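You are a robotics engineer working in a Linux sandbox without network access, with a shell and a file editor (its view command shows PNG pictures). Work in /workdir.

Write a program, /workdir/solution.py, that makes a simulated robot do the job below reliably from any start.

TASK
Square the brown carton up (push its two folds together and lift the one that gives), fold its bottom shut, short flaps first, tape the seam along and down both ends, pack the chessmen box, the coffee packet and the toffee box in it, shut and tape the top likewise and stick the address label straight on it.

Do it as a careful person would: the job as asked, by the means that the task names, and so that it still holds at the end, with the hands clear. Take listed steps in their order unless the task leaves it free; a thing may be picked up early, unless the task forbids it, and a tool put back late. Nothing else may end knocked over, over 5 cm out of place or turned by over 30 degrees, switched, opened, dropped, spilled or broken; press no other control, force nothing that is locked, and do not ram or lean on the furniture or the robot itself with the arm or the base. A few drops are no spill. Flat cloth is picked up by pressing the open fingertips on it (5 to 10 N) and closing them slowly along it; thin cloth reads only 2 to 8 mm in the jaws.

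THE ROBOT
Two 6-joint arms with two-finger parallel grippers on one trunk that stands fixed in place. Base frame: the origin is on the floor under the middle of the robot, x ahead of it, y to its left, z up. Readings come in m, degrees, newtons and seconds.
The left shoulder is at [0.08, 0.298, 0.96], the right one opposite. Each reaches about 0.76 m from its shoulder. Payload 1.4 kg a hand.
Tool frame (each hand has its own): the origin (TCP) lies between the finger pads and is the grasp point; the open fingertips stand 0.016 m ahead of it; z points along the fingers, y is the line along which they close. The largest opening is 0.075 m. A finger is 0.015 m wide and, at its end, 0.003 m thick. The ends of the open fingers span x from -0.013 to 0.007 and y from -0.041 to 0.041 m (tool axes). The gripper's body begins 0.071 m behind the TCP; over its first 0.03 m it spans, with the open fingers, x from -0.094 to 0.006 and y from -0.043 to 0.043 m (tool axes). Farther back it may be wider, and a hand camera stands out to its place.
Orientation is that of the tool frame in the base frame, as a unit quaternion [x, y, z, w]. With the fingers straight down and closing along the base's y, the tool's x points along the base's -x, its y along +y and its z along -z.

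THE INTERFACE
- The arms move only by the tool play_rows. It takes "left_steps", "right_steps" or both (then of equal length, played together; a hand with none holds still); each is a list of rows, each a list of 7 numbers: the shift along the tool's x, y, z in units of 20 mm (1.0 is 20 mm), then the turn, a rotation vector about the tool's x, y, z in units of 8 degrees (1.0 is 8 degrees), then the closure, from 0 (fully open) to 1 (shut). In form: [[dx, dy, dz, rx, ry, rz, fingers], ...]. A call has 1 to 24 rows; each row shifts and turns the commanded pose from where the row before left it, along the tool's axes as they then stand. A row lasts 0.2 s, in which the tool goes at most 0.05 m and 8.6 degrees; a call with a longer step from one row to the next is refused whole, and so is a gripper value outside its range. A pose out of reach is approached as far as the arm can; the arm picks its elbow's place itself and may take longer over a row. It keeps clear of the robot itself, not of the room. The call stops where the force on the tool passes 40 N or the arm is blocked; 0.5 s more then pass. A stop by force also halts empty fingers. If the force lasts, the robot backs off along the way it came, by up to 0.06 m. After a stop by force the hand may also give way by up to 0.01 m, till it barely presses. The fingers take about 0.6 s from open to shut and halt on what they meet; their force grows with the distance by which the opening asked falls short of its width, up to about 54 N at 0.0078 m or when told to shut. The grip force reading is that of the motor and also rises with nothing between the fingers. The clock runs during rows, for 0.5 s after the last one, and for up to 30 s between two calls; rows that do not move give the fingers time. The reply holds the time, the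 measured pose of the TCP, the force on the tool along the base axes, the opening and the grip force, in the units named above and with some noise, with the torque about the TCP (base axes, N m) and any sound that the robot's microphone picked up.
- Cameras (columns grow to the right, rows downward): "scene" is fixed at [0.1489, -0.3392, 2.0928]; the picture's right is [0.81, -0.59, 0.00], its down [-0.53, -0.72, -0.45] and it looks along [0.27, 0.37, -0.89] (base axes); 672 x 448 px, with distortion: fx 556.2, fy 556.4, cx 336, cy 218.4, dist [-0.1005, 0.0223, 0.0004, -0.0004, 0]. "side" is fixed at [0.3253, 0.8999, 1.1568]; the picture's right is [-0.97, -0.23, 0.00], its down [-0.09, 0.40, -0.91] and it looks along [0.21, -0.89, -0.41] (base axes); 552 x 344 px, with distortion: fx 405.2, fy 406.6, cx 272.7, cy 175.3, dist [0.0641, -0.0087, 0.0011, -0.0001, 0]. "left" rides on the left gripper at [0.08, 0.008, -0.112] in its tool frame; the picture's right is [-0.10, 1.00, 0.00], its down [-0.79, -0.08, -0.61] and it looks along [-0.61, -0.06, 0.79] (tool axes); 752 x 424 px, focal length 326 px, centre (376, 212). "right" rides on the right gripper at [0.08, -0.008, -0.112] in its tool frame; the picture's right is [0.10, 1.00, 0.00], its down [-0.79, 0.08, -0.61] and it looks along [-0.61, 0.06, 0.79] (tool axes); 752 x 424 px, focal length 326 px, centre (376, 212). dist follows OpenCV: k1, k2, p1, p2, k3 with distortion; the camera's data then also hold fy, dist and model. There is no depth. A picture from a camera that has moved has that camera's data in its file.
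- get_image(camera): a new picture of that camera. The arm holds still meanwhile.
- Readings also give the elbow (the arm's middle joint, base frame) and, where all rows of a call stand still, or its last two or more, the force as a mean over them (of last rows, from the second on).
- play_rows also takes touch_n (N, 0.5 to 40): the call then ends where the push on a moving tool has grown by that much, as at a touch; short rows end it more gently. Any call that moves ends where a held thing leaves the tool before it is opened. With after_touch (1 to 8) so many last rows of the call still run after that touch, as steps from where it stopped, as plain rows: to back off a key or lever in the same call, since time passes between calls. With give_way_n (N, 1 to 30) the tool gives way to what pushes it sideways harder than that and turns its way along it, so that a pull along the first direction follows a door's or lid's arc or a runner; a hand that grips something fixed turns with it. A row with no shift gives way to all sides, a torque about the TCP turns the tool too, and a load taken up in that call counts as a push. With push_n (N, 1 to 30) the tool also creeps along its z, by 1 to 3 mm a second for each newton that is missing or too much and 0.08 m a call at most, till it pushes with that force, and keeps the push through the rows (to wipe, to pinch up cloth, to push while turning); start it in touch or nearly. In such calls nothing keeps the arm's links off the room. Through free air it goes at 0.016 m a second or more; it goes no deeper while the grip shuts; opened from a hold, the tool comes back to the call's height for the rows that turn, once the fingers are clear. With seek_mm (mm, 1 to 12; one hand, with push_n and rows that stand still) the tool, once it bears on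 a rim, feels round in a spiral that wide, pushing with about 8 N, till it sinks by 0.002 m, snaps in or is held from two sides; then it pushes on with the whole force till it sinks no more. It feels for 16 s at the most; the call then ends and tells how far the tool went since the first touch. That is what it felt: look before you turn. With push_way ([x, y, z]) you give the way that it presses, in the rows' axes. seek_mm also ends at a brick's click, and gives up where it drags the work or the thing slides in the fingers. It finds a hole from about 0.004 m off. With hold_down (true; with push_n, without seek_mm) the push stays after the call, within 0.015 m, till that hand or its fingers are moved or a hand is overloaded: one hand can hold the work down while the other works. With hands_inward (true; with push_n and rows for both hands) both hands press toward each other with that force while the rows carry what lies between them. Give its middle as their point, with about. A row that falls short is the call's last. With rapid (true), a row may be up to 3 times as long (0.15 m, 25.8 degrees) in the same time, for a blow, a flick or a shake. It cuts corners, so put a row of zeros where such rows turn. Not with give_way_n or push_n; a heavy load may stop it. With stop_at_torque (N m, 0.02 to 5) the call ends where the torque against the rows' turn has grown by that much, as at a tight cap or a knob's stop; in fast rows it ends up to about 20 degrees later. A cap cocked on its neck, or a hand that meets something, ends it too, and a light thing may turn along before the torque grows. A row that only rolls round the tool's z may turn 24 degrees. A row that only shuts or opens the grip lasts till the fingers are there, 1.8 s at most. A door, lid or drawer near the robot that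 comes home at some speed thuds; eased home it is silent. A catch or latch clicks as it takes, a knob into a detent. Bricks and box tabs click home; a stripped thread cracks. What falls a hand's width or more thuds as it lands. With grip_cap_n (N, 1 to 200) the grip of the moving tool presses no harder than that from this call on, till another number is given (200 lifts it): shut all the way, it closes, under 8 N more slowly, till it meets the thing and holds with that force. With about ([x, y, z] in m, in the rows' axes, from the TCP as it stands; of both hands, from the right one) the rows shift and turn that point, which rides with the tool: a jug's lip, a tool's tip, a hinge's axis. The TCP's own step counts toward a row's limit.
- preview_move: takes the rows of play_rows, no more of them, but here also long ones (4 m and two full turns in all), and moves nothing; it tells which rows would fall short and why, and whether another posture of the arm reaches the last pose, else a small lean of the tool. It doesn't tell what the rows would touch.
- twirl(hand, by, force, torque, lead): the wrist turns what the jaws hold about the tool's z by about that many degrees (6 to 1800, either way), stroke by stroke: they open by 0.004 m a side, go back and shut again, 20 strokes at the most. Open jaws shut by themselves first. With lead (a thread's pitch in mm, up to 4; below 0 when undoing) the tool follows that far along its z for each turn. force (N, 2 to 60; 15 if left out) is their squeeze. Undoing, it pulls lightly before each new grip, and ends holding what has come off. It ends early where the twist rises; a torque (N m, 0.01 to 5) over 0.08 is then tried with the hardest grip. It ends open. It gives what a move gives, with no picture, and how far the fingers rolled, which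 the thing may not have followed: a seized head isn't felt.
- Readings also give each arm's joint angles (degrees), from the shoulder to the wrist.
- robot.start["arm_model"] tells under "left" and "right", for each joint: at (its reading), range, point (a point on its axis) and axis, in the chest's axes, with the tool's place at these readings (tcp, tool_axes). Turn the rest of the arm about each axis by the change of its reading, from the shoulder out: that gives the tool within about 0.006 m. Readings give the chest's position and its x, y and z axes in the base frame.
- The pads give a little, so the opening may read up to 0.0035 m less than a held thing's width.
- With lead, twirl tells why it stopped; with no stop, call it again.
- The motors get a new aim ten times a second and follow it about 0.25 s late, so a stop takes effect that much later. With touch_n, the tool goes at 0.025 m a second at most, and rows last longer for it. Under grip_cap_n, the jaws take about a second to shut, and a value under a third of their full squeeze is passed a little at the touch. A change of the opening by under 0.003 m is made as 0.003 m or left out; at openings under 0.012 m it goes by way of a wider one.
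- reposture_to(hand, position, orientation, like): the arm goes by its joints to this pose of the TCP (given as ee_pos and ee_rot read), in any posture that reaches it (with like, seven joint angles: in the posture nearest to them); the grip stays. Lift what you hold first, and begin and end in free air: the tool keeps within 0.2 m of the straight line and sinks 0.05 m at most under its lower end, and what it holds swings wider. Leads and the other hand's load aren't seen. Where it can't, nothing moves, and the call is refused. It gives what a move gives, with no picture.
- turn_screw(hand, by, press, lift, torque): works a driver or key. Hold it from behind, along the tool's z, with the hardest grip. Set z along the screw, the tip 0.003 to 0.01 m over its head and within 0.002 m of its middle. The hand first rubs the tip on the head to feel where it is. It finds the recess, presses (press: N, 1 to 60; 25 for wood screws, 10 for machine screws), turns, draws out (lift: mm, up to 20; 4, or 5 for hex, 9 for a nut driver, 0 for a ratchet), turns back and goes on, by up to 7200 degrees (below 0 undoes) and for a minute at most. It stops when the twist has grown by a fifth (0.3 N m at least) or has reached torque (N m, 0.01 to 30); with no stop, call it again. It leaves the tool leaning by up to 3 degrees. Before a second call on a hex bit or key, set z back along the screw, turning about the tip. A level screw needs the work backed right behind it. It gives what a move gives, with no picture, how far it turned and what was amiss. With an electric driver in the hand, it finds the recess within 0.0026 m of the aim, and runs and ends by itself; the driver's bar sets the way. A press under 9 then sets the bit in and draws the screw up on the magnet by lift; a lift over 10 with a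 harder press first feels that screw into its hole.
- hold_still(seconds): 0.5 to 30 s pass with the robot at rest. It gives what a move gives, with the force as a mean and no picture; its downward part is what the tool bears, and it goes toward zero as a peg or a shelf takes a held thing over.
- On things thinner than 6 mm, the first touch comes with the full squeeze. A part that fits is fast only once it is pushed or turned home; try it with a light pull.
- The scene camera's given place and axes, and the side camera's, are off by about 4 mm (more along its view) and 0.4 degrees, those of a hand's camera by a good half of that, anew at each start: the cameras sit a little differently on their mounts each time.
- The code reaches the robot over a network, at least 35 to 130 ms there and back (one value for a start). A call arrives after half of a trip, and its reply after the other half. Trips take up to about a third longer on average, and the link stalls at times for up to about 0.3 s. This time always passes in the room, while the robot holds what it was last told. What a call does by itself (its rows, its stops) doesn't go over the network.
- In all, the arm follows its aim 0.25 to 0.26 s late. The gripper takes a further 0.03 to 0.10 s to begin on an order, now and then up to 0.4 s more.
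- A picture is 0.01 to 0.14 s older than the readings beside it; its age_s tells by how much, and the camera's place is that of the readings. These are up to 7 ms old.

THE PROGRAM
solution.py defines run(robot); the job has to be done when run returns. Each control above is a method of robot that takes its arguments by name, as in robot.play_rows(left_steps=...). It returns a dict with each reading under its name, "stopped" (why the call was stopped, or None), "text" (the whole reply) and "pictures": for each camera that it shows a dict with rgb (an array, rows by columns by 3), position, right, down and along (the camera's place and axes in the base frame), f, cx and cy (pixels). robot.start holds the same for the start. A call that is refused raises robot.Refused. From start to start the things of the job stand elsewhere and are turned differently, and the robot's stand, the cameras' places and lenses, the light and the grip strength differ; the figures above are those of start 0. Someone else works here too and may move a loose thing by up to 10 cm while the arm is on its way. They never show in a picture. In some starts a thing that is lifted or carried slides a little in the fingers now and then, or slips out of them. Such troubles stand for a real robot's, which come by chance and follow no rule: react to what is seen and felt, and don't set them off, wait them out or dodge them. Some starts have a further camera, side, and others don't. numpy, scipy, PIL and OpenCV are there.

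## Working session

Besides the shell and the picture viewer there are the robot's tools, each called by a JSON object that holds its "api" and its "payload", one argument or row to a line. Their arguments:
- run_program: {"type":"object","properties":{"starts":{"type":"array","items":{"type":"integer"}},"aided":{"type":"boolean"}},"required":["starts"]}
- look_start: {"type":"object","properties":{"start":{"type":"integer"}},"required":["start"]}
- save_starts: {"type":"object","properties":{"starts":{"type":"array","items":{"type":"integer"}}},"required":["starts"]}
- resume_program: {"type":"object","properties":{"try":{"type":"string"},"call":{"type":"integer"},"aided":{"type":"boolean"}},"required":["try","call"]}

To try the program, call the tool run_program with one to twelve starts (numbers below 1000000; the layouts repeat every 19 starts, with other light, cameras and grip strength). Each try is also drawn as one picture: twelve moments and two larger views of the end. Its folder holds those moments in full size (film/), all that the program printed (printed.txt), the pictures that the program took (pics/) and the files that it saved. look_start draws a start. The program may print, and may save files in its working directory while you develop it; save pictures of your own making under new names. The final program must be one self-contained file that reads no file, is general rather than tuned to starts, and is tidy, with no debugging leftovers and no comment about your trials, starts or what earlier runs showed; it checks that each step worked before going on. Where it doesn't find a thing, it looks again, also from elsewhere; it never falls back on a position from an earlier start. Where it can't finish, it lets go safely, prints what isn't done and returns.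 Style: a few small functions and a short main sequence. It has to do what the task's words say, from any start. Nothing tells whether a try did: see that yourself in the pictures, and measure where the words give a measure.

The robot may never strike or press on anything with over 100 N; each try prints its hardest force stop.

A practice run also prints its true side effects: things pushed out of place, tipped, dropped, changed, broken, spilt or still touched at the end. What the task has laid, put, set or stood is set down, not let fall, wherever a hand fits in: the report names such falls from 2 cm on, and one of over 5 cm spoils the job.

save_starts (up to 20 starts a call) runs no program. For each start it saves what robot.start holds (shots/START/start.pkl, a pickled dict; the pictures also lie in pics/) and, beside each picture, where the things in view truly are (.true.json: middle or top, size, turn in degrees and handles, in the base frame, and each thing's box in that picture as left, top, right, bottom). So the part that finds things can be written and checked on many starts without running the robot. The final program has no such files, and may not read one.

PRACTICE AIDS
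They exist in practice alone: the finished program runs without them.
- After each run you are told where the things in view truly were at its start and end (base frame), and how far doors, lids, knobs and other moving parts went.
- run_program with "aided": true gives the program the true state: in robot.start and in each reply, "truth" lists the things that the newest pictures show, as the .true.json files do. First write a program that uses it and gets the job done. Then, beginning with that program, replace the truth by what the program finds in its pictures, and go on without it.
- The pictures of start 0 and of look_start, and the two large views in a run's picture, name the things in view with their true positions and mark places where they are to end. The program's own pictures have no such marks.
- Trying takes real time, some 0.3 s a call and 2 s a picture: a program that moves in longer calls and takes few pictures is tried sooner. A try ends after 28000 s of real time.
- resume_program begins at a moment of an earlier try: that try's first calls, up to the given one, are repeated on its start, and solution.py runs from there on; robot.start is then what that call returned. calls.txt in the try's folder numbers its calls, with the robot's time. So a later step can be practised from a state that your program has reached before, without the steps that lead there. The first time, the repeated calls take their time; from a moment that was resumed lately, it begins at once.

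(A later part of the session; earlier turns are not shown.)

```bash
cd /workdir && cat src/27_look.py src/70_places.py src/80_main.py src/25_gun.py; cat tools/env.py
```

```text
def viewpoint(target, azimuth, slant, distance, roll=0):
    """The tool's pose from which its camera sees the target beyond the fingertips."""
    return back(pose(target, leaning(azimuth, slant) @ turn(Z, roll)), distance) @ inv(pose((0.08, 0, -0.112), aim((-0.36, 0, 0.93), X)))


REST = {"left": viewpoint((0.44, 0.15, 0.8), -60, 52, 0.46, 15), "right": viewpoint((0.44, 0.15, 0.8), 72, 58, 0.6, -20)}


def rest(b, room, *hands):
    for hand in hands:
        if not np.allclose(b.goal[hand].T, REST[hand], atol=1e-4):
            room.travel(hand, REST[hand], rest=1)
        if b.closure[hand]:
            b.grip(hand, 0, 2)


def look(b):
    return [View(b, camera) for camera in b.mount]


def look_around(b, room, hand, target, count):
    """Pictures of a place by one hand, from postures that differ as much as they can."""
    arm, clearance, rng = b.arm[hand], room.gauge(hand, gap=0.075), np.random.default_rng(1)
    postures, views = [], []
    for azimuth, slant, roll, distance in rng.uniform((-180, 5, -180, 0.3), (180, 50, 180, 0.45), (1500, 4)):
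        q, margin = arm.solve(viewpoint(target, azimuth, slant, distance, roll))
        if margin > 10 and abs(q[4] - 90) < 60 and clearance(q) > 0.05:
            postures.append(q)
    visited = [np.mean(postures, axis=0)] if postures else []
    for _ in postures[:count]:
        visited.append(max(postures, key=lambda q: np.linalg.norm((q - visited) / np.std(postures, axis=0).clip(1), axis=1).min()))
        room.travel(hand, arm.chain(visited[-1])[0], keep=0.04, rest=1)
        views.append(View(b, hand))
    return views


def calibrate(b, views, *things):
    """Find the joints' offsets and the arms' and cameras' true seats from pictures of flat things, and with them those things."""
    cameras = list(b.mount)
    seats = [[0.002, 0.002, 0.003] + [0.25] * 3 if c in HANDS else [0.004, 0.004, 0.008] + [0.4] * 3 for c in cameras]
    spread = np.ravel([[0.6, 0.5, 0.5, 2.5, 2.5, 2.5], [0.01, 0.004, 0.004, 0.35, 0.35, 0.01]] * 2 + seats + [thing.spread()[:6] for thing in things])

    def placed(x):
        return [thing.moved(thing.pose @ nudge(d)) for thing, d in zip(things, x.reshape(-1, 6)[-len(things):])]

    def model(x):
        x = x.reshape(-1, 6)
        b.arm["left"].adjust(*x[:2])
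        b.arm["right"].adjust(*x[2:4])
        b.mount = dict(zip(cameras, x[4:]))
        return [at(eye, boxes) for boxes, eye in product([thing.boxes() for thing in placed(x)], [inv(view.eye()) for view in views])]

    x, met = fit(views * len(things), [v.score(thing.colour) for thing in things for v in views], model, spread, (0.05, 0.04, 0.025, 0.015, 0.008, 0.005, 0.003, 0.003))
    for view in views:
        view.place()
    b.goal = {h: Step(b.tool(h)) for h in HANDS}
    print("calibrated", round(met, 2), *np.round(x.reshape(-1, 6)[:4] * ([[1] * 6, [1e3] * 3 + [1] * 3] * 2), 1))  # dbg
    require(met > 0.6, "the pictures don't agree")
    return placed(x)


def find_table(views):
    places = cells((0, 0.7), (-0.8, 1), TABLE)
    grey = np.ma.masked_invalid(fuse(views, [v.score("grey") for v in views], places))
    near = (grey[4:] - grey[:-4])[:90, 80:290].mean(1).argmax() + 2
    rise = (grey[:, 4:] - grey[:, :-4])[near + 5:].mean(0)
    right, left = places[0, [rise[:95].argmax() + 2, rise[280:].argmin() + 282], 1]
    return Thing(np.eye(4), block((places[near, 0, 0], 1), (right, left), (0.5, TABLE)))


def cloud(views):
    """Points of printed detail that two hand cameras' pictures agree on."""
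    marks, points = [], []
    for view in views:
        mask = view.cover([block((0.5, 1), (-0.2, 0.55), (TABLE, 1.02))]) & ~view.hidden
        keys, looks = cv2.SIFT_create(700, contrastThreshold=0.02).detectAndCompute(np.uint8(np.clip(170 * view.rgb.mean(2), 0, 255)), np.uint8(mask))
        if view.camera in HANDS and len(keys) > 1:
            marks.append((view.pose[:3, 3], np.c_[(cv2.KeyPoint_convert(keys) - view.centre) / view.focal, np.ones(len(keys))] @ view.pose[:3, :3].T, looks))
    for (p, rays_p, looks_p), (q, rays_q, looks_q) in combinations(marks, 2):
        for first, second in cv2.BFMatcher().knnMatch(looks_p, looks_q, 2):
            if first.distance < 0.8 * second.distance:
                u, v = unit(rays_p[first.queryIdx]), unit(rays_q[first.trainIdx])
                s, t = np.linalg.lstsq(np.c_[u, -v], q - p, rcond=None)[0]
                if u @ v < 0.98 and np.linalg.norm(p + s * u - q - t * v) < 0.003:
                    points.append(p + s * u)
    return np.reshape(points, (-1, 3))


def find_leaflet(views):
    points = cloud(views)
    points = points[distances(points, np.array([block((0.5, 1.1), (-0.25, 0.6), (TABLE + 0.05, 1.02))]))[:, 0] < 0]
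    require(len(points) > 10, "the leaflet isn't found")
    planes = [(np.abs((points - p) @ turn(Z, yaw) @ turn(Y, 28) @ X) < 0.005, yaw) for p in points[::1 + len(points) // 100] for yaw in range(-25, 26)]
    on, yaw = max(planes, key=lambda plane: plane[0].sum())
    x, y, z = (points[on] @ turn(Z, yaw)).T
    right, left = np.sort(y)[[1, -2]]
    foot = turn(Z, yaw) @ (np.median(x - (z - TABLE) * np.tan(np.radians(28))), (right + left) / 2, TABLE)
    half = max(0.215, 0.39 - (left - right) / 2)
    return Thing(pose(foot, turn(Z, yaw)), block((0, 0.03), (-half, half), (0, 0.3)) @ turn(Y, -28))


def refine(views, scores, thing, spread):
    """The share of a thing's outline that is met once it is fitted to the pictures, and the fitted thing."""
    def model(x):
        boxes = thing.varied(x).boxes()[:thing.coloured]
        return [view.local(boxes) for view in views]

    x, met = fit(views, scores, model, spread, (0.02, 0.012, 0.006, 0.004))
    return met, thing.varied(x)


def locate(room, name, views, guesses, roam=0.14):
    """Bring a thing's pose up to date if these pictures show it within so far of one of the guesses, the likeliest first."""
    def rated(guess, rank):
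        met, thing = refine(views, scores, guess, guess.spread())
        free = distances(np.array([[*thing.pose[:2, 3], TABLE + 0.004]]), solids).min() > 0
        return free * met - 0.03 * min(rank, 2) - 0.1 * (min(effort(thing.pose, g.pose) for g in guesses) > 0.1), thing

    others = [thing for other, thing in room.things.items() if other not in (name, "table", "leaflet", *room.lost) and (name, other) != ("label", "feeder")]
    middle, colour = guesses[0].pose[:3, 3], guesses[0].colour
    scores = [v.score(colour, [box for t in others if v.local(t.pose[:3, 3])[2] < v.local(middle)[2] or {t.colour, colour} == {"brown", "wood"} for box in t.boxes()]) for v in views]
    low, high = room.things["table"].parts[0, [0, 7], :2]
    area = np.c_[np.maximum(middle[:2] - roam, low + 0.04), np.minimum(middle[:2] + roam, high - 0.04)]
    taken = solids = np.concatenate([thing.solid() for thing in (*others, room.things["leaflet"])])
    yaws = range(-90, 90, 9) if name in GOODS else range(-180, 180, 8) if name in room.lost - {"label"} else range(-54, 55, 6)
    found = [rated(guess, rank) for rank, guess in enumerate(guesses)]
    for rank, guess in [*enumerate(guesses)] * 2:
        if max(met for met, _ in found) < 0.7:
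            guess = search(views, scores, guess, area, yaws, taken)
            found.append(rated(guess, rank))
            taken = np.r_[taken, [guess.pose[:3, 3] + (CUBE - 0.5) * (0.03, 0.03, 0.3)]] if rank == len(guesses) - 1 else taken
    met, thing = max(found, key=lambda f: f[0])
    report(room, name, thing, met, len(found))  # dbg
    if met > 0.48:
        room.things[name] = room.seen[name] = thing
        room.lost.discard(name)
        if name == "label":
            room.things["feeder"] = Thing(thing.pose, FEEDER)
    return met > 0.48


def find(b, room, name, *guesses):
    """Look for a thing where it was or may be now; failing that, look for it everywhere, also from elsewhere with the free hands."""
    guesses, views = list(guesses) or [room.things[name]], look(b)
    if not locate(room, name, views, guesses):
        room.lost.add(name)
        if not locate(room, name, views, guesses, roam=1):
            for hand in HANDS:
                if b.closure[hand] < 1 and not b.goal[hand].wrench.any():
                    views += look_around(b, room, hand, guesses[0].pose[:3, 3], 2)
                    rest(b, room, hand)
            require(locate(room, name, views + look(b), guesses, roam=1), f"the {name} isn't found")
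    return room.things[name]


def postures(room):
    """How the carton may be by now: as intended, as last seen, or with its walls or long flaps sprung back."""
    c, seen = room.things["carton"], room.seen["carton"]
    sprung = [Carton(c.pose, c.angle, c.under, c.over * (0.55, 1, 0.55, 1))] * bool(c.over[2] > 70 and not room.sealed)
    return [c] + [seen] * (seen is not c) + sprung + [c.varied(change * np.eye(11)[6]) for change in (-25, -50, -70) if seen.angle < 78 and c.angle + change > 0]


def survey(b, room):
    """Calibrate the arms and find everything on the table."""
    room.things = {"unseen": Thing(np.eye(4), [block((0.1, 1), (-0.7, 0.9), (0.5, 0.82)), block((0.57, 1), (-0.2, 0.55), (0.5, 1.02))])}
    rest(b, room, *sorted(HANDS, key=lambda h: -b.tool(h)[2, 3]))
    views = look(b)
    carton = search(views, [v.score("brown") for v in views], MODELS["carton"], ((0.15, 0.75), (-0.4, 0.6)), range(-60, 61, 6))
    for hand, side in zip(HANDS, (0.5, -0.22)):
        for target, count in ((carton.pose[:3, 3], 7), ((0.38, side, TABLE), 2)):
            views += look_around(b, room, hand, target, count) + [View(b, "scene")]
        rest(b, room, hand)
    room.seen["carton"], = calibrate(b, views, carton)
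    room.things = dict(room.seen, table=find_table(views), leaflet=find_leaflet(views))
    for name in ("gun", "label", *GOODS):
        guess = MODELS[name].moved(pose(carton.pose[:3, 3] * (1, 1, 0)) @ MODELS[name].pose)
        if not locate(room, name, views, [guess], roam=1):
            find(b, room, name, guess)
    for hand in HANDS:
        views += look_around(b, room, hand, room.things["label"].pose[:3, 3], 3)
        rest(b, room, hand)
    room.things["carton"], room.things["label"] = calibrate(b, views, room.things["carton"], room.things["label"])


def reserve(room, name, ideal, spans, poses, skip, yaws=(0,), overhang=0.05):
    """Choose a place near the ideal one where this footprint has room and the hands reach these poses(place)."""
    ways = poses(np.eye(4))
    places = [pose(ideal[:3, 3]) @ T @ pose(R=ideal[:3, :3]) for T in grid(range(-5, 11), range(-7, 14), yaws)]
    options = [({h: T @ w for h, w in ways.items()}, 1.5 * effort(T, ideal), footprint(T, *spans)) for T in places]
    room.places[name] = require(room.choose(options, skip, 0.075, lambda place: room.spare(place, skip, overhang) > 0.01), f"there is no {name} place")
    print("place", name, room.places[name].pose[:2, 3], round(heading(room.places[name].pose)), room.ease)  # dbg
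    return room.places[name].pose


def working_poses(T):
    ways = dict(left=[], right=[at_ends(set_on(Carton(T), T).pose, away=0.025)[1].T])
    for c in (set_on(Carton(T), T), set_on(Carton(T, under=SHUT), T)):
        ways["left"] += [on_far_flap(c, 8).T, on_left_flap(c, -20).T, *roller_approach(c), roller(c, TAPING, -0.1, RADIUS, 72).T, roller(c, TAPING, END + 0.04, -0.04, 55).T,
                         roller(c, TAPING, END + 0.012, RADIUS, 45).T]
        ways["right"] += [astride(c, 100).T, holder(c, -0.02), *sidestep(c)]
    return ways


def lying_poses(T):
    lying = set_on(Carton(T), T @ spun(X, 90))
    left, right = at_ends(lying.pose, away=0.025)
    return dict(left=[left.T], right=[right.T, *scoop(lying.renamed(turn(Z, -90) @ LYING))])


def packing_poses(T):
    c = set_on(Carton(T, under=SHUT), T)
    return dict(left=[lowered(c, GOODS["chessmen box"], *p) for p in ((0, 0.21), (0, 0.14), (ACROSS[0], 0), (ACROSS[1], 0))], right=[c.flap(0) @ HOLD])


def plan_places(b, room):
    """Decide where the carton is squared, shut, laid on its side and packed."""
    loose = ("carton", "gun", *(name for name in GOODS if grips_on(room, name)))
    work = reserve(room, "work", pose((0.4, 0.13, 0), turn(Z, 48)), [((-0.12, 0.12), (-0.085, 0.085)), ((-0.175, 0.175), (-0.03, 0.03))], working_poses, loose, (0, -4))
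    reserve(room, "lying", pose(work[:3, 3] + (0.04, -0.02, -TABLE), turn(Z, 103)), [((-0.14, 0.14), (-0.07, 0.13))], lying_poses, loose, (-6, 0, 6, 12), 0.1)
    reserve(room, "packing", pose((-0.02, 0.13, -TABLE)) @ work, [((-0.12, 0.12), (-0.085, 0.085))], packing_poses, loose, overhang=0.07)
    room.places["flat"] = squaring_place(room, loose)[2]


def make_room(b, room):
    """Clear the carton's places, and move goods from where it would later stand in the way of the hands."""
    def aside(ways, good, margin=0.025, least=3):
        later = room.besides(**{"carton": set_on(Carton(np.eye(4), under=SHUT), room.places["packing"].pose), name: good})
        return min(between(good, place.solid()) for place in room.places.values()) > margin and len(ways(later, name)) >= least

    park_gun(b, room)
    for name in unpacked(room):
        if aside(grips_on, room.things[name], 0.005, 2):
            continue
        if grips_on(room, name):
            require(shift(b, room, name, ANYWHERE, partial(aside, grips_on)) or aside(grips_on, room.things[name], 0, 0), f"there is no place for the {name}")
        elif not aside(touches_on, room.things[name], 0.005, 2):
            fetch(b, room, name, partial(aside, touches_on))


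def free_hand(b, room, hand):
    """Put back what is carried, let go of the carton and draw the hand back. Only the label stays in hand."""
    if hand in room.held and b.clamped.get(hand):
        put(b, room, hand, room.things[room.held[hand][0]].pose)
    elif hand in b.clamped or b.closure[hand] == 1 and b.opening(hand) > 0.001:
        let_go(b, room, hand, b.opening(hand) + 0.03)
        b.move(**{hand: back(b.goal[hand].T, 0.04)}, speed=0.08)
    if hand not in room.held:
        rest(b, room, hand)


def free_hands(b, room):
    """Stop pressing and free both hands; one that is stopped backs off and lets the other go first."""
    with suppress(Trouble):
        b.move(**{hand: b.goal[hand].T for hand in HANDS})
    for hand in HANDS * 3:
        try:
            free_hand(b, room, hand)
        except Trouble as trouble:
            print("Trouble:", trouble)
            T = b.goal[hand].T
            with suppress(Trouble):
                b.move(**{hand: pose((0, 0.03 * b.arm[hand].side, 0.015)) @ T if "other arm" in str(trouble) else back(T, 0.035)}, speed=0.18)
    for hand in HANDS:
        free_hand(b, room, hand)


def review(b, room):
    """See where everything is now."""
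    views = look(b)
    for name in [name for name in room.things if name in MODELS and not room.held]:
        guesses = postures(room) if name == "carton" else [room.things[name]]
        if not locate(room, name, views, guesses) and name in ("carton", *room.lost):
            find(b, room, name, *guesses)


def with_room(task):
    def step(b, room):
        make_room(b, room)
        task(b, room)
    return step


def put_gun_back(b, room):
    if effort(room.things["gun"].pose, room.homes["gun"]) > 0.08:
        move_gun(b, room, [room.homes["gun"]])
        rest(b, room, "left")


STEPS = [("find the things", survey), ("plan the work", plan_places), ("lay the carton ready", with_room(slide_flat)), ("square the carton", with_room(square)), ("stand it up", with_room(stand)),
         ("shut and tape the bottom", with_room(seal)), ("lay the carton on its side", with_room(lay)), ("stand it on its bottom", with_room(stand)),
         *((f"pack the {name}", partial(pack, name=name)) for name in GOODS),
         ("shut and tape the top", with_room(seal)), ("stick the label on", address), ("put the tape gun back", put_gun_back)]


def attempt(b, room, step):
    """Do a step from free hands and a fresh look; if something goes wrong, begin it again."""
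    for _ in range(6):
        try:
            if room.places:
                free_hands(b, room)
                review(b, room)
            step(b, room)
            return True
        except (Trouble, b.robot.Refused) as trouble:
            print("Trouble:", trouble)
            troubled(b, room)  # dbg
    return False


def work(b, room, first=0, last=99):
    for k, (text, step) in list(enumerate(STEPS))[first:last + 1]:
        mark(b, room, k, text)
        if not attempt(b, room, step):
            print("Not done:", "; ".join(text for text, _ in STEPS[k:]))
            return attempt(b, room, free_hands)


def run(robot):
    b = Body(robot)
    work(b, Room(b))


def disc(radius, z, n):
    """So many boxes, laid across each other, that together are nearly round."""
    half = radius * np.tan(np.pi / 2 / n)
    return np.array([block((-radius, radius), (-half, half), z) @ turn(Z, 180 * k / n) for k in range(n)])


ROLLER, ROLL, RADIUS = np.array([0.231, -0.033, 0]), np.array([0.128, 0.027, 0]), 0.012
GUN = [block((-0.06, 0.064), (-0.0105, 0.0105), (-0.014, 0.014)), *(ROLL + disc(0.0515, (-0.026, 0.027), 5)), ROLLER + block((-0.06, 0.012), (-0.012, 0.026), (-0.029, 0.026))]


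def gun_grip(lean, facing=1):
    """The tool's pose in the gun's frame, with its camera toward the nose or (facing -1) away from it."""
    return tip((0.055 if facing > 0 else 0.005 + 0.001 * lean, 0, -0.019), turn(Y, -lean) @ aim(-Z, facing * X))


def brick(size, colour):
    return Thing(pose((0, 0, TABLE + size[2] / 2)), (CUBE - 0.5) * size, colour)


GOODS = {"chessmen box": brick((0.125, 0.055, 0.042), "wood"), "coffee packet": brick((0.105, 0.056, 0.04), "red"), "toffee box": brick((0.09, 0.05, 0.034), "blue")}
LYING = aim(-X, -Y)
MODELS = {"carton": Carton(pose((0, 0, TABLE + 0.0063), LYING), 2), "gun": Thing(pose((0, 0, TABLE + 0.029)), GUN, "warm", 6),
          "label": Thing(pose((0, 0, TABLE + 0.075)), block((-0.057, 0.057), (-0.038, 0.038), (0, 0.0003)), "white"), **GOODS}
FEEDER = block((-0.033, 0.085), (-0.06, 0.06), (-0.075, -0.001))
import sys,glob; sys.path.insert(0,'/workdir/tools')
from common import *
from mont import mont
for f in sorted(glob.glob('/workdir/src/*.py')): exec(compile(open(f).read(),f,'exec'))
class Fake:
    Refused=ValueError
    def __init__(s,n): s.start=pickle.load(open(f'/workdir/shots/{n}/start.pkl','rb'))
def truth0(s):
    T={}
    for c in ['scene','left','right','side']:
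        for t in json.load(open(f'/workdir/shots/{s}/pics/000_{c}.true.json'))['things']: T[t['name']]=t
    return T
def line(im,pic,P,col=(0,255,0),closed=True,s=1):
    P=np.array(P); 
    if closed: P=np.vstack([P,P[:1]])
    for a,c in zip(P,P[1:]):
        uv=project(pic,np.linspace(a,c,12))
        for u,v in zip(uv,uv[1:]):
            if abs(u).max()<3000 and abs(v).max()<3000: cv2.line(im,tuple((((u+.5)*s-.5)*16).astype(int)),tuple((((v+.5)*s-.5)*16).astype(int)),col,1,cv2.LINE_AA,4)
def rect(t,z=None):
    T=pose(t['centre'],turn(Z,t['yaw'])); a,c,h=np.array(t['size'])/2
    return at(T,[[a,c,h],[-a,c,h],[-a,-c,h],[a,-c,h]])
def draw(view,boxes,col=(0,255,0),im=None,local=False):
    if im is None: im=np.clip(view.rgb[:,:,::-1]*(0.6+0.4*view.free[...,None]),0,255).astype(np.uint8).copy()
    B=boxes if local else view.local(boxes)
    w,n=outline(view,B,2)
    for u in view.pixels(w@B.reshape(-1,3)):
        if 0<=u[0]<im.shape[1]-1 and 0<=u[1]<im.shape[0]-1: im[int(round(u[1])),int(round(u[0]))]=col
    return im
def rd(r,h): return pose(r[h+'_ee_pos'],Rot.from_quat(r[h+'_ee_rot']).as_matrix())
def jq(r,h): return np.array(r[h+'_joint angles'])[[0,1,3,4,5,6]]
def vec(T): return np.r_[T[:3,3]*1000,np.degrees(Rot.from_matrix(T[:3,:3]).as_rotvec())]
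def flat0(s):
    T=truth0(s)
    return true_carton(T)[0]
def runpics(run,cam=None):
    """Views of a run's own pictures, hand cameras corrected by begin()'s offsets."""
    d=sorted(glob.glob(f'/workdir/runs/{run}*'))[0]; b=begin(Fake(16)); out=[]
    files=[f for f in sorted(glob.glob(d+'/pics/*.png'),key=lambda f:int(os.path.basename(f).split('_')[0])) if '/000_' not in f]
    L=pickle.load(open(d+'/log.pkl','rb')); files=files[-sum(r['name']=='get_image' for r in L):]
    for r in L:
        if 'left_ee_pos' in r: b.now=r
        if r['name']=='get_image':
            f=files.pop(0); p=loadpic(f); c=r['args']['camera']
            if c in HANDS:
                T=b.tool(c)@inv(b.read(c))@View(p).given; p.update(position=T[:3,3],right=T[:3,0],down=T[:3,1],along=T[:3,2])
            p.update(file=f,cam=c,now=b.now,truth={t['name']:t for t in r.get('truth') or []})
            if cam in(None,c): out.append(p)
    return out
def startviews(s):
    b=Body(Fake(s)); b.picture=lambda c:b.now['pictures'][c]
    return b,[View(b,c) for c in b.mount]
def draw(view,boxes,col=(0,255,0),im=None):
    if im is None: im=np.clip(170*view.rgb[:,:,::-1]*(1-0.5*view.hidden[...,None]*[1,1,0]),0,255).astype(np.uint8).copy()
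    B=view.local(boxes); w,n=outline(view,B,2)
    for u in view.pixels(w@B.reshape(-1,3)):
        if 0<=u[0]<im.shape[1]-1 and 0<=u[1]<im.shape[0]-1: cv2.circle(im,(int(round(u[0])),int(round(u[1]))),1,col,-1)
    return im
def sheet(ims,cols,w=500,f='/workdir/v/a.png'):
    ims=[cv2.resize(i,(w,int(w*i.shape[0]/i.shape[1])),interpolation=cv2.INTER_AREA) for i in ims]; h=max(i.shape[0] for i in ims)
    S=np.zeros((h*-(-len(ims)//cols),w*cols,3),np.uint8)
    for k,i in enumerate(ims): S[k//cols*h:k//cols*h+i.shape[0],k%cols*w:k%cols*w+w]=i
    cv2.imwrite(f,S)
def true_things(T):
    out={}
    for n,m in MODELS.items():
        t=T.get(dict(gun='red tape gun',label='address label').get(n,n))
        if n=='carton': P,a,f=true_carton(T); out[n]=Carton(P,a,*f)
        elif t: out[n]=m.moved(pose(t['centre'],turn(Z,t['yaw']+90*(n=='label')))@pose((-0.093,-0.017,0) if n=='gun' else (0,0,0)))
    return out
def err(a,t):
    D=a.pose[:3,:3]@t.pose[:3,:3].T; return np.r_[(a.pose-t.pose)[:3,3]*1000,(np.degrees(np.arctan2(D[1,0],D[0,0]))+90)%180-90]
def runviews(d,b=None):
    """Views of a whole run's pictures."""
    d='/workdir/runs/'+d; s=int(d.split('start')[1]); b=b or Body(Fake(s%19)); out=[]; T=truth0(s%19)
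    files=sorted(glob.glob(d+'/pics/*.png'),key=lambda f:int(os.path.basename(f).split('_')[0]))
    L=pickle.load(open(d+'/log.pkl','rb')); files=files[-sum(r['name']=='get_image' for r in L):]
    for r in L:
        if 'left_ee_pos' in r: b.now=r
        if r['name']=='get_image':
            f=files.pop(0); b.picture=lambda c:loadpic(f); out.append(View(b,r['args']['camera'])); out[-1].file=f
            T.update({t['name']:t for t in r.get('truth') or []})
    return b,out,T
def survey68(s):
    C=pickle.load(open('/workdir/v/cal68.pkl','rb'))[s]; b=Body(Fake(s))
    for h in HANDS: b.arm[h].offset,b.arm[h].shift=C[0][h]
    b.mount=C[1]; b,V,T=runviews(f'068_start{s}',b); return b,V,T,Carton(C[2],2)
def world(s):
    b=Body(Fake(s)); C=pickle.load(open('/workdir/v/cal68.pkl','rb'))[s]; room=Room(b)
    for h in HANDS: b.arm[h].adjust(C[0][h][0],np.r_[C[0][h][1],0,0,0])
    W=pickle.load(open('/workdir/v/worlds.pkl','rb'))[s]
    room.things={n:Carton(P,2) if n=='carton' else MODELS[n].moved(P) if n in MODELS else Thing(P,p) for n,(P,p) in W.items()}
    room.things['chessmen box']=true_things(truth0(s))['chessmen box']
    room.things['feeder']=Thing(room.things['label'].pose,FEEDER)
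    return b,room
def why(room,ways,skip=('carton','gun',*GOODS),gap=0.075):
    out=[]
    for h,P in ways.items():
        g=room.gauge(h,(*skip,*HANDS),gap); out.append(h[0]+': '+' '.join(f"{min(m,80-abs(q[4]-90)):.0f}/{min(99,g(q)*1000):.0f}" for q,m in map(room.body.arm[h].solve,P)))
    return ' | '.join(out)
def moment(run,n):
    """Body and room of a run after call n, the views of the look that ends there, and the truth."""
    d=sorted(glob.glob(f'/workdir/runs/{run}*'))[0]; st=revive(pickle.loads(pickle.load(open(d+'/states.pkl','rb'))[n]))
    [a.adjust(a.offset,np.r_[a.shift,0,0,0]) for a in st["body"]["arm"].values() if hasattr(a,"shift")]
    b=object.__new__(Body); vars(b).update(st['body']); room=Room(b); vars(room).update(st['room'])
    L=pickle.load(open(d+'/log.pkl','rb')); I=[r for r in L if r['name']=='get_image']
    files=sorted(glob.glob(d+'/pics/*.png'),key=lambda f:int(os.path.basename(f).split('_')[0]))[-len(I):]; V=[]; T={}
    for r in L:
        if r['n']>n: break
        if 'left_ee_pos' in r: b.now=r
        T.update({t['name']:t for t in r.get('truth') or []})
        V=V+[(r['args']['camera'],files[[i['n'] for i in I].index(r['n'])])] if r['name']=='get_image' and files else []
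    views=[]
    for c,f in V: b.picture=lambda c:loadpic(f); views.append(View(b,c)); views[-1].file=f
    b.robot=type('R',(),dict(truth=list(T.values()),n=n)); return b,room,views,T
def crop(view,p,r=0.2,w=330,im=None):
    """A square cut-out around a point."""
    im=cv2.imread(view.file) if im is None else im; u=view.project(np.array(p,float)); s=view.focal[0]*r/view.local(p)[2]
    return cv2.warpAffine(im,np.array([[2*s/w,0,u[0]-s],[0,2*s/w,u[1]-s]]),(w,w),flags=cv2.WARP_INVERSE_MAP|cv2.INTER_CUBIC)
def crops(moments,r=0.2,w=330,name='carton',cols=None):
    ims=[]
    for run,n in moments:
        b,room,V,T=moment(run,n); t=truly(b,name) or room.things[name]
        ims+=[cv2.putText(crop(v,t.pose[:3,3],r,w),f'{run[-2:]} #{n} {v.camera}',(3,12),0,0.45,(0,255,255),1) for v in V]
    sheet(ims,cols or len(V),w)
def calls(run,a,z):
    d=sorted(glob.glob(f'/workdir/runs/{run}*'))[0]
    return [r for r in pickle.load(open(d+'/log.pkl','rb')) if a<=r['n']<=z]
_world=world
def world(s):
    if s<19: return _world(s)
    st=revive(pickle.load(open(f'/workdir/v/states/{s}.pkl','rb'))); b=Body(Fake(s%19)); vars(b).update(st['body']); room=Room(b); vars(room).update(st['room'])
    room.things={n:MODELS[n].moved(t.pose) if n in MODELS else t for n,t in room.things.items()}
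    return b,room
def plan(room,extra=(),s=600):
    """Top view."""
    im=np.full((int(0.9*s),int(1.4*s),3),255,np.uint8); px=lambda p:np.int32(np.c_[(0.85-p[:,1])*s,(1-p[:,0])*s])
    for x in np.arange(0.2,1,0.1): cv2.putText(im,f'{x:.1f}',(0,int((1-x)*s)+4),0,0.35,(0,0,0))
    for y in np.arange(-0.5,0.85,0.1): cv2.putText(im,f'{y:.1f}',(int((0.85-y)*s)-8,10),0,0.35,(0,0,0))
    for col,D in (((0,160,0),room.places),((0,0,0),room.things),((0,0,255),dict(enumerate(extra)))):
        for n,t in D.items():
            for B in t.solid(): cv2.polylines(im,[cv2.convexHull(px(B))],True,col,1)
            cv2.putText(im,str(n)[:4],tuple(px(t.solid()[0]).mean(0).astype(int)-[12,0]),0,0.35,col)
    return im
```

```bash
cd /workdir && grep -n "" runs/091_start137/printed.txt | sed -n 1,75p | cut -c1-200; sed -n 92,112p runs/091_start137/calls.txt | cut -c1-220
```

```text
1:== 0 find the things #0 t=0 cpu=1
2:calibrated 1.0 [ 0.4  0.2  0.   0.7 -0.8  1.5] [ 8.5  2.7 -2.3 -0.2  0.1 -0. ] [ 0.7 -0.5  0.1 -2.4  3.7  2.6] [-8.2 -0.2 -2.2  0.5  0.3  0. ]
3:calibrated 0.98 [ 0.4  0.4 -0.2  0.9 -0.8  1.3] [ 6.4  1.8 -2.3 -0.1  0.1 -0. ] [ 0.7 -0.3  0.  -2.4  3.9  3.1] [-10.7   1.6   0.2   0.2   0.4   0. ]
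4:== 1 plan the work #73 t=184 cpu=35
5:place work [0.4  0.11] 48 (1.0, 0.09)
6:place lying [0.45 0.09] 109 (0.98, 0.1)
7:place packing [0.38 0.24] 48 (0.84, 0.0)
8:== 2 lay the carton ready #73 t=184 cpu=36
9:  see #79 carton met=1.00/2 [0.324 0.162 0.747] yaw=-91.0 z=-0.00 a=3 un=[0 0 0 0] ov=[0 0 0 0] err=[-1 -3  1] -1.0 a1
10:  see #79 label met=0.48/3 [ 0.327 -0.125  0.815] yaw=-0 err=[72 80  0] -0.2
11:  see #79 chessm met=1.00/1 [ 0.465 -0.152  0.761] yaw=-1 err=[ -5 -12   0] -0.6
12: gripped #85  | l [0 0 0] 0d F=[-1  0  0] o=21.8 
13: put #88  | l [-1  0  3] 0d F=[ 1  1 -1] o=21.8 
14:  see #97 chessm met=1.01/1 [ 0.462 -0.143  0.761] yaw=-1 err=[-8 -3  0] -0.6
15: gripped #99  | l [-1  2  0] 0d F=[ 1  0 -1] o=50.8 | r [ 0  0 -1] 0d F=[5 2 1] o=54.8 
16:   stop: stopped in row 3 (right hand): the force on the tool passed its limit 
17:Trouble: stopped in row 3 (right hand): the force on the tool passed its limit at 66 N (the readings are from after the stop); the commanded pose is now the measured one
18:   at step/make_room/shift/put/move/play #102 [50.8, 54.8] 
19: put #111  | r [-3 -1 22] 1d F=[-1 -1 28] o=54.8 
20:  see #117 carton met=1.01/1 [0.324 0.162 0.748] yaw=-90.8 z=-0.00 a=3 un=[0 0 0 0] ov=[0 0 0 0] err=[-1 -3  1] -0.8 a1
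21:  see #117 gun met=0.82/1 [0.261 0.566 0.769] yaw=-20 err=[ 8 -6  0] -0.7
22:  see #117 label met=0.61/3 [ 0.327 -0.124  0.815] yaw=0 err=[72 81  0] 0.2
23:  see #117 chessm met=0.55/3 [ 0.53  -0.255  0.761] yaw=-72 err=[  35 -115  -41] -71.9 tilt 90
24:  see #117 coffee met=0.65/3 [ 0.446 -0.275  0.76 ] yaw=-92 err=[ -6 -18   0] -1.2
25:   stop: stopped in row 5 (right hand): the force on the tool passed its limit 
26:Trouble: stopped in row 5 (right hand): the force on the tool passed its limit at 55 N (the readings are from after the stop); the commanded pose is now the measured one
27:   at step/make_room/shift/pick/move/play #122 [74.8, 74.5] 
28:  see #132 carton met=0.94/1 [0.324 0.162 0.748] yaw=-90.8 z=-0.00 a=3 un=[0 0 0 0] ov=[0 0 0 0] err=[-1 -3  2] -0.8 a1
29:  see #132 gun met=0.85/1 [0.261 0.565 0.769] yaw=-20 err=[ 8 -6  0] -0.9
30:  see #132 label met=0.61/3 [ 0.327 -0.125  0.815] yaw=-0 err=[72 80  0] -0.1
31:  see #132 chessm met=0.59/3 [ 0.529 -0.256  0.761] yaw=-72 err=[  35 -112  -41] 17.1 tilt 90
32:  see #132 coffee met=0.65/3 [ 0.445 -0.272  0.76 ] yaw=-93 err=[ -7 -15   0] -1.9
33:  see #132 toffee met=0.84/1 [ 0.551 -0.043  0.757] yaw=-80 err=[-2 -8  0] 1.5
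34:   stop: stopped in row 5 (right hand): the force on the tool passed its limit 
35:Trouble: stopped in row 5 (right hand): the force on the tool passed its limit at 55 N (the readings are from after the stop); the commanded pose is now the measured one
36:   at step/make_room/shift/pick/move/play #138 [74.8, 74.8] 
37:  see #148 carton met=0.96/1 [0.324 0.162 0.748] yaw=-90.8 z=-0.00 a=3 un=[0 0 0 0] ov=[ 0 -1  0  0] err=[-1 -3  2] -0.8 a1
38:  see #148 gun met=0.86/1 [0.261 0.565 0.769] yaw=-20 err=[ 9 -6  0] -0.9
39:  see #148 label met=0.56/3 [ 0.325 -0.125  0.815] yaw=-0 err=[70 80  0] -0.2
40:  see #148 chessm met=0.71/1 [ 0.527 -0.258  0.761] yaw=-72 err=[  34 -108  -41] 16.0 tilt 90
41:  see #148 coffee met=0.65/3 [ 0.445 -0.272  0.76 ] yaw=-93 err=[ -7 -15   0] -1.5
42:  see #148 toffee met=0.89/1 [ 0.551 -0.043  0.757] yaw=-81 err=[-2 -8  0] 1.1
43:   stop: stopped in row 5 (right hand): the force on the tool passed its limit 
44:Trouble: stopped in row 5 (right hand): the force on the tool passed its limit at 55 N (the readings are from after the stop); the commanded pose is now the measured one
45:   at step/make_room/shift/pick/move/play #154 [74.8, 74.5] 
46:  see #164 carton met=0.96/1 [0.323 0.162 0.748] yaw=-90.8 z=-0.00 a=3 un=[0 0 0 0] ov=[ 0 -1  0  0] err=[-2 -3  2] -0.8 a1
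47:  see #164 gun met=0.86/1 [0.261 0.566 0.769] yaw=-20 err=[ 8 -5  0] -0.8
48:  see #164 label met=0.57/3 [ 0.325 -0.125  0.815] yaw=-0 err=[70 80  0] -0.5
49:  see #164 chessm met=0.67/3 [ 0.527 -0.259  0.761] yaw=-71 err=[  34 -108  -41] 18.0 tilt 90
50:  see #164 coffee met=0.65/3 [ 0.445 -0.273  0.76 ] yaw=-93 err=[ -7 -16   0] -1.9
51:  see #164 toffee met=0.89/1 [ 0.551 -0.043  0.757] yaw=-81 err=[-2 -8  0] 1.4
52:   stop: stopped in row 5 (right hand): the force on the tool passed its limit 
53:Trouble: stopped in row 5 (right hand): the force on the tool passed its limit at 57 N (the readings are from after the stop); the commanded pose is now the measured one
54:   at step/make_room/shift/pick/move/play #170 [74.8, 74.5] 
55:  see #180 carton met=1.00/1 [0.323 0.162 0.748] yaw=-90.9 z=-0.00 a=3 un=[0 0 0 0] ov=[ 0 -1  0  0] err=[-2 -3  1] -0.9 a1
56:  see #180 gun met=0.87/1 [0.26  0.565 0.769] yaw=-20 err=[ 8 -6  0] -1.3
57:  see #180 label met=0.55/3 [ 0.325 -0.125  0.815] yaw=-1 err=[70 80  0] -0.6
58:  see #180 chessm met=0.67/3 [ 0.526 -0.261  0.761] yaw=-71 err=[  33 -110  -41] 6.8 tilt 90
59:  see #180 coffee met=0.65/3 [ 0.444 -0.266  0.76 ] yaw=-92 err=[-8 -9  0] -0.7
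60:  see #180 toffee met=0.85/1 [ 0.551 -0.043  0.757] yaw=-81 err=[-2 -8  0] 1.5
61:   stop: stopped in row 5 (right hand): the force on the tool passed its limit 
62:Trouble: stopped in row 5 (right hand): the force on the tool passed its limit at 60 N (the readings are from after the stop); the commanded pose is now the measured one
63:   at step/make_room/shift/pick/move/play #186 [74.8, 74.5] 
64:Not done: lay the carton ready; square the carton; stand it up; shut and tape the bottom; lay the carton on its side; stand it on its bottom; pack the chessmen box; pack the coffee packet; pack the
65:  see #196 carton met=1.00/1 [0.323 0.162 0.748] yaw=-90.9 z=-0.00 a=3 un=[0 0 0 0] ov=[ 0 -1  0  0] err=[-2 -3  1] -0.9 a1
66:  see #196 gun met=0.86/1 [0.261 0.565 0.769] yaw=-20 err=[ 8 -6  0] -1.1
67:  see #196 label met=0.47/3 [ 0.325 -0.125  0.815] yaw=-0 err=[70 80  0] -0.4
68:  see #196 chessm met=0.76/3 [ 0.528 -0.272  0.761] yaw=-73 err=[  36 -121  -41] 15.4 tilt 90
69:  see #196 coffee met=0.70/1 [ 0.444 -0.264  0.76 ] yaw=-91 err=[-8 -7  0] -0.1
70:  see #196 toffee met=0.86/1 [ 0.55  -0.043  0.757] yaw=-80 err=[-3 -8  0] 1.7
71:                                                                                                                                                                                                     
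92 215.1 s get_image
93 215.3 s get_image
94 225.7 s play_rows
95 225.8 s get_image
96 226.0 s get_image
97 226.2 s get_image
98 227.9 s play_rows
99 231.2 s play_rows
100 232.2 s play_rows
101 238.3 s play_rows
102 239.8 s play_rows
103 240.6 s play_rows
104 241.7 s play_rows
105 242.5 s reposture_to
106 244.5 s play_rows
107 245.8 s play_rows
108 247.1 s play_rows
109 247.9 s reposture_to
110 251.4 s play_rows
111 252.6 s play_rows
112 253.8 s play_rows
```

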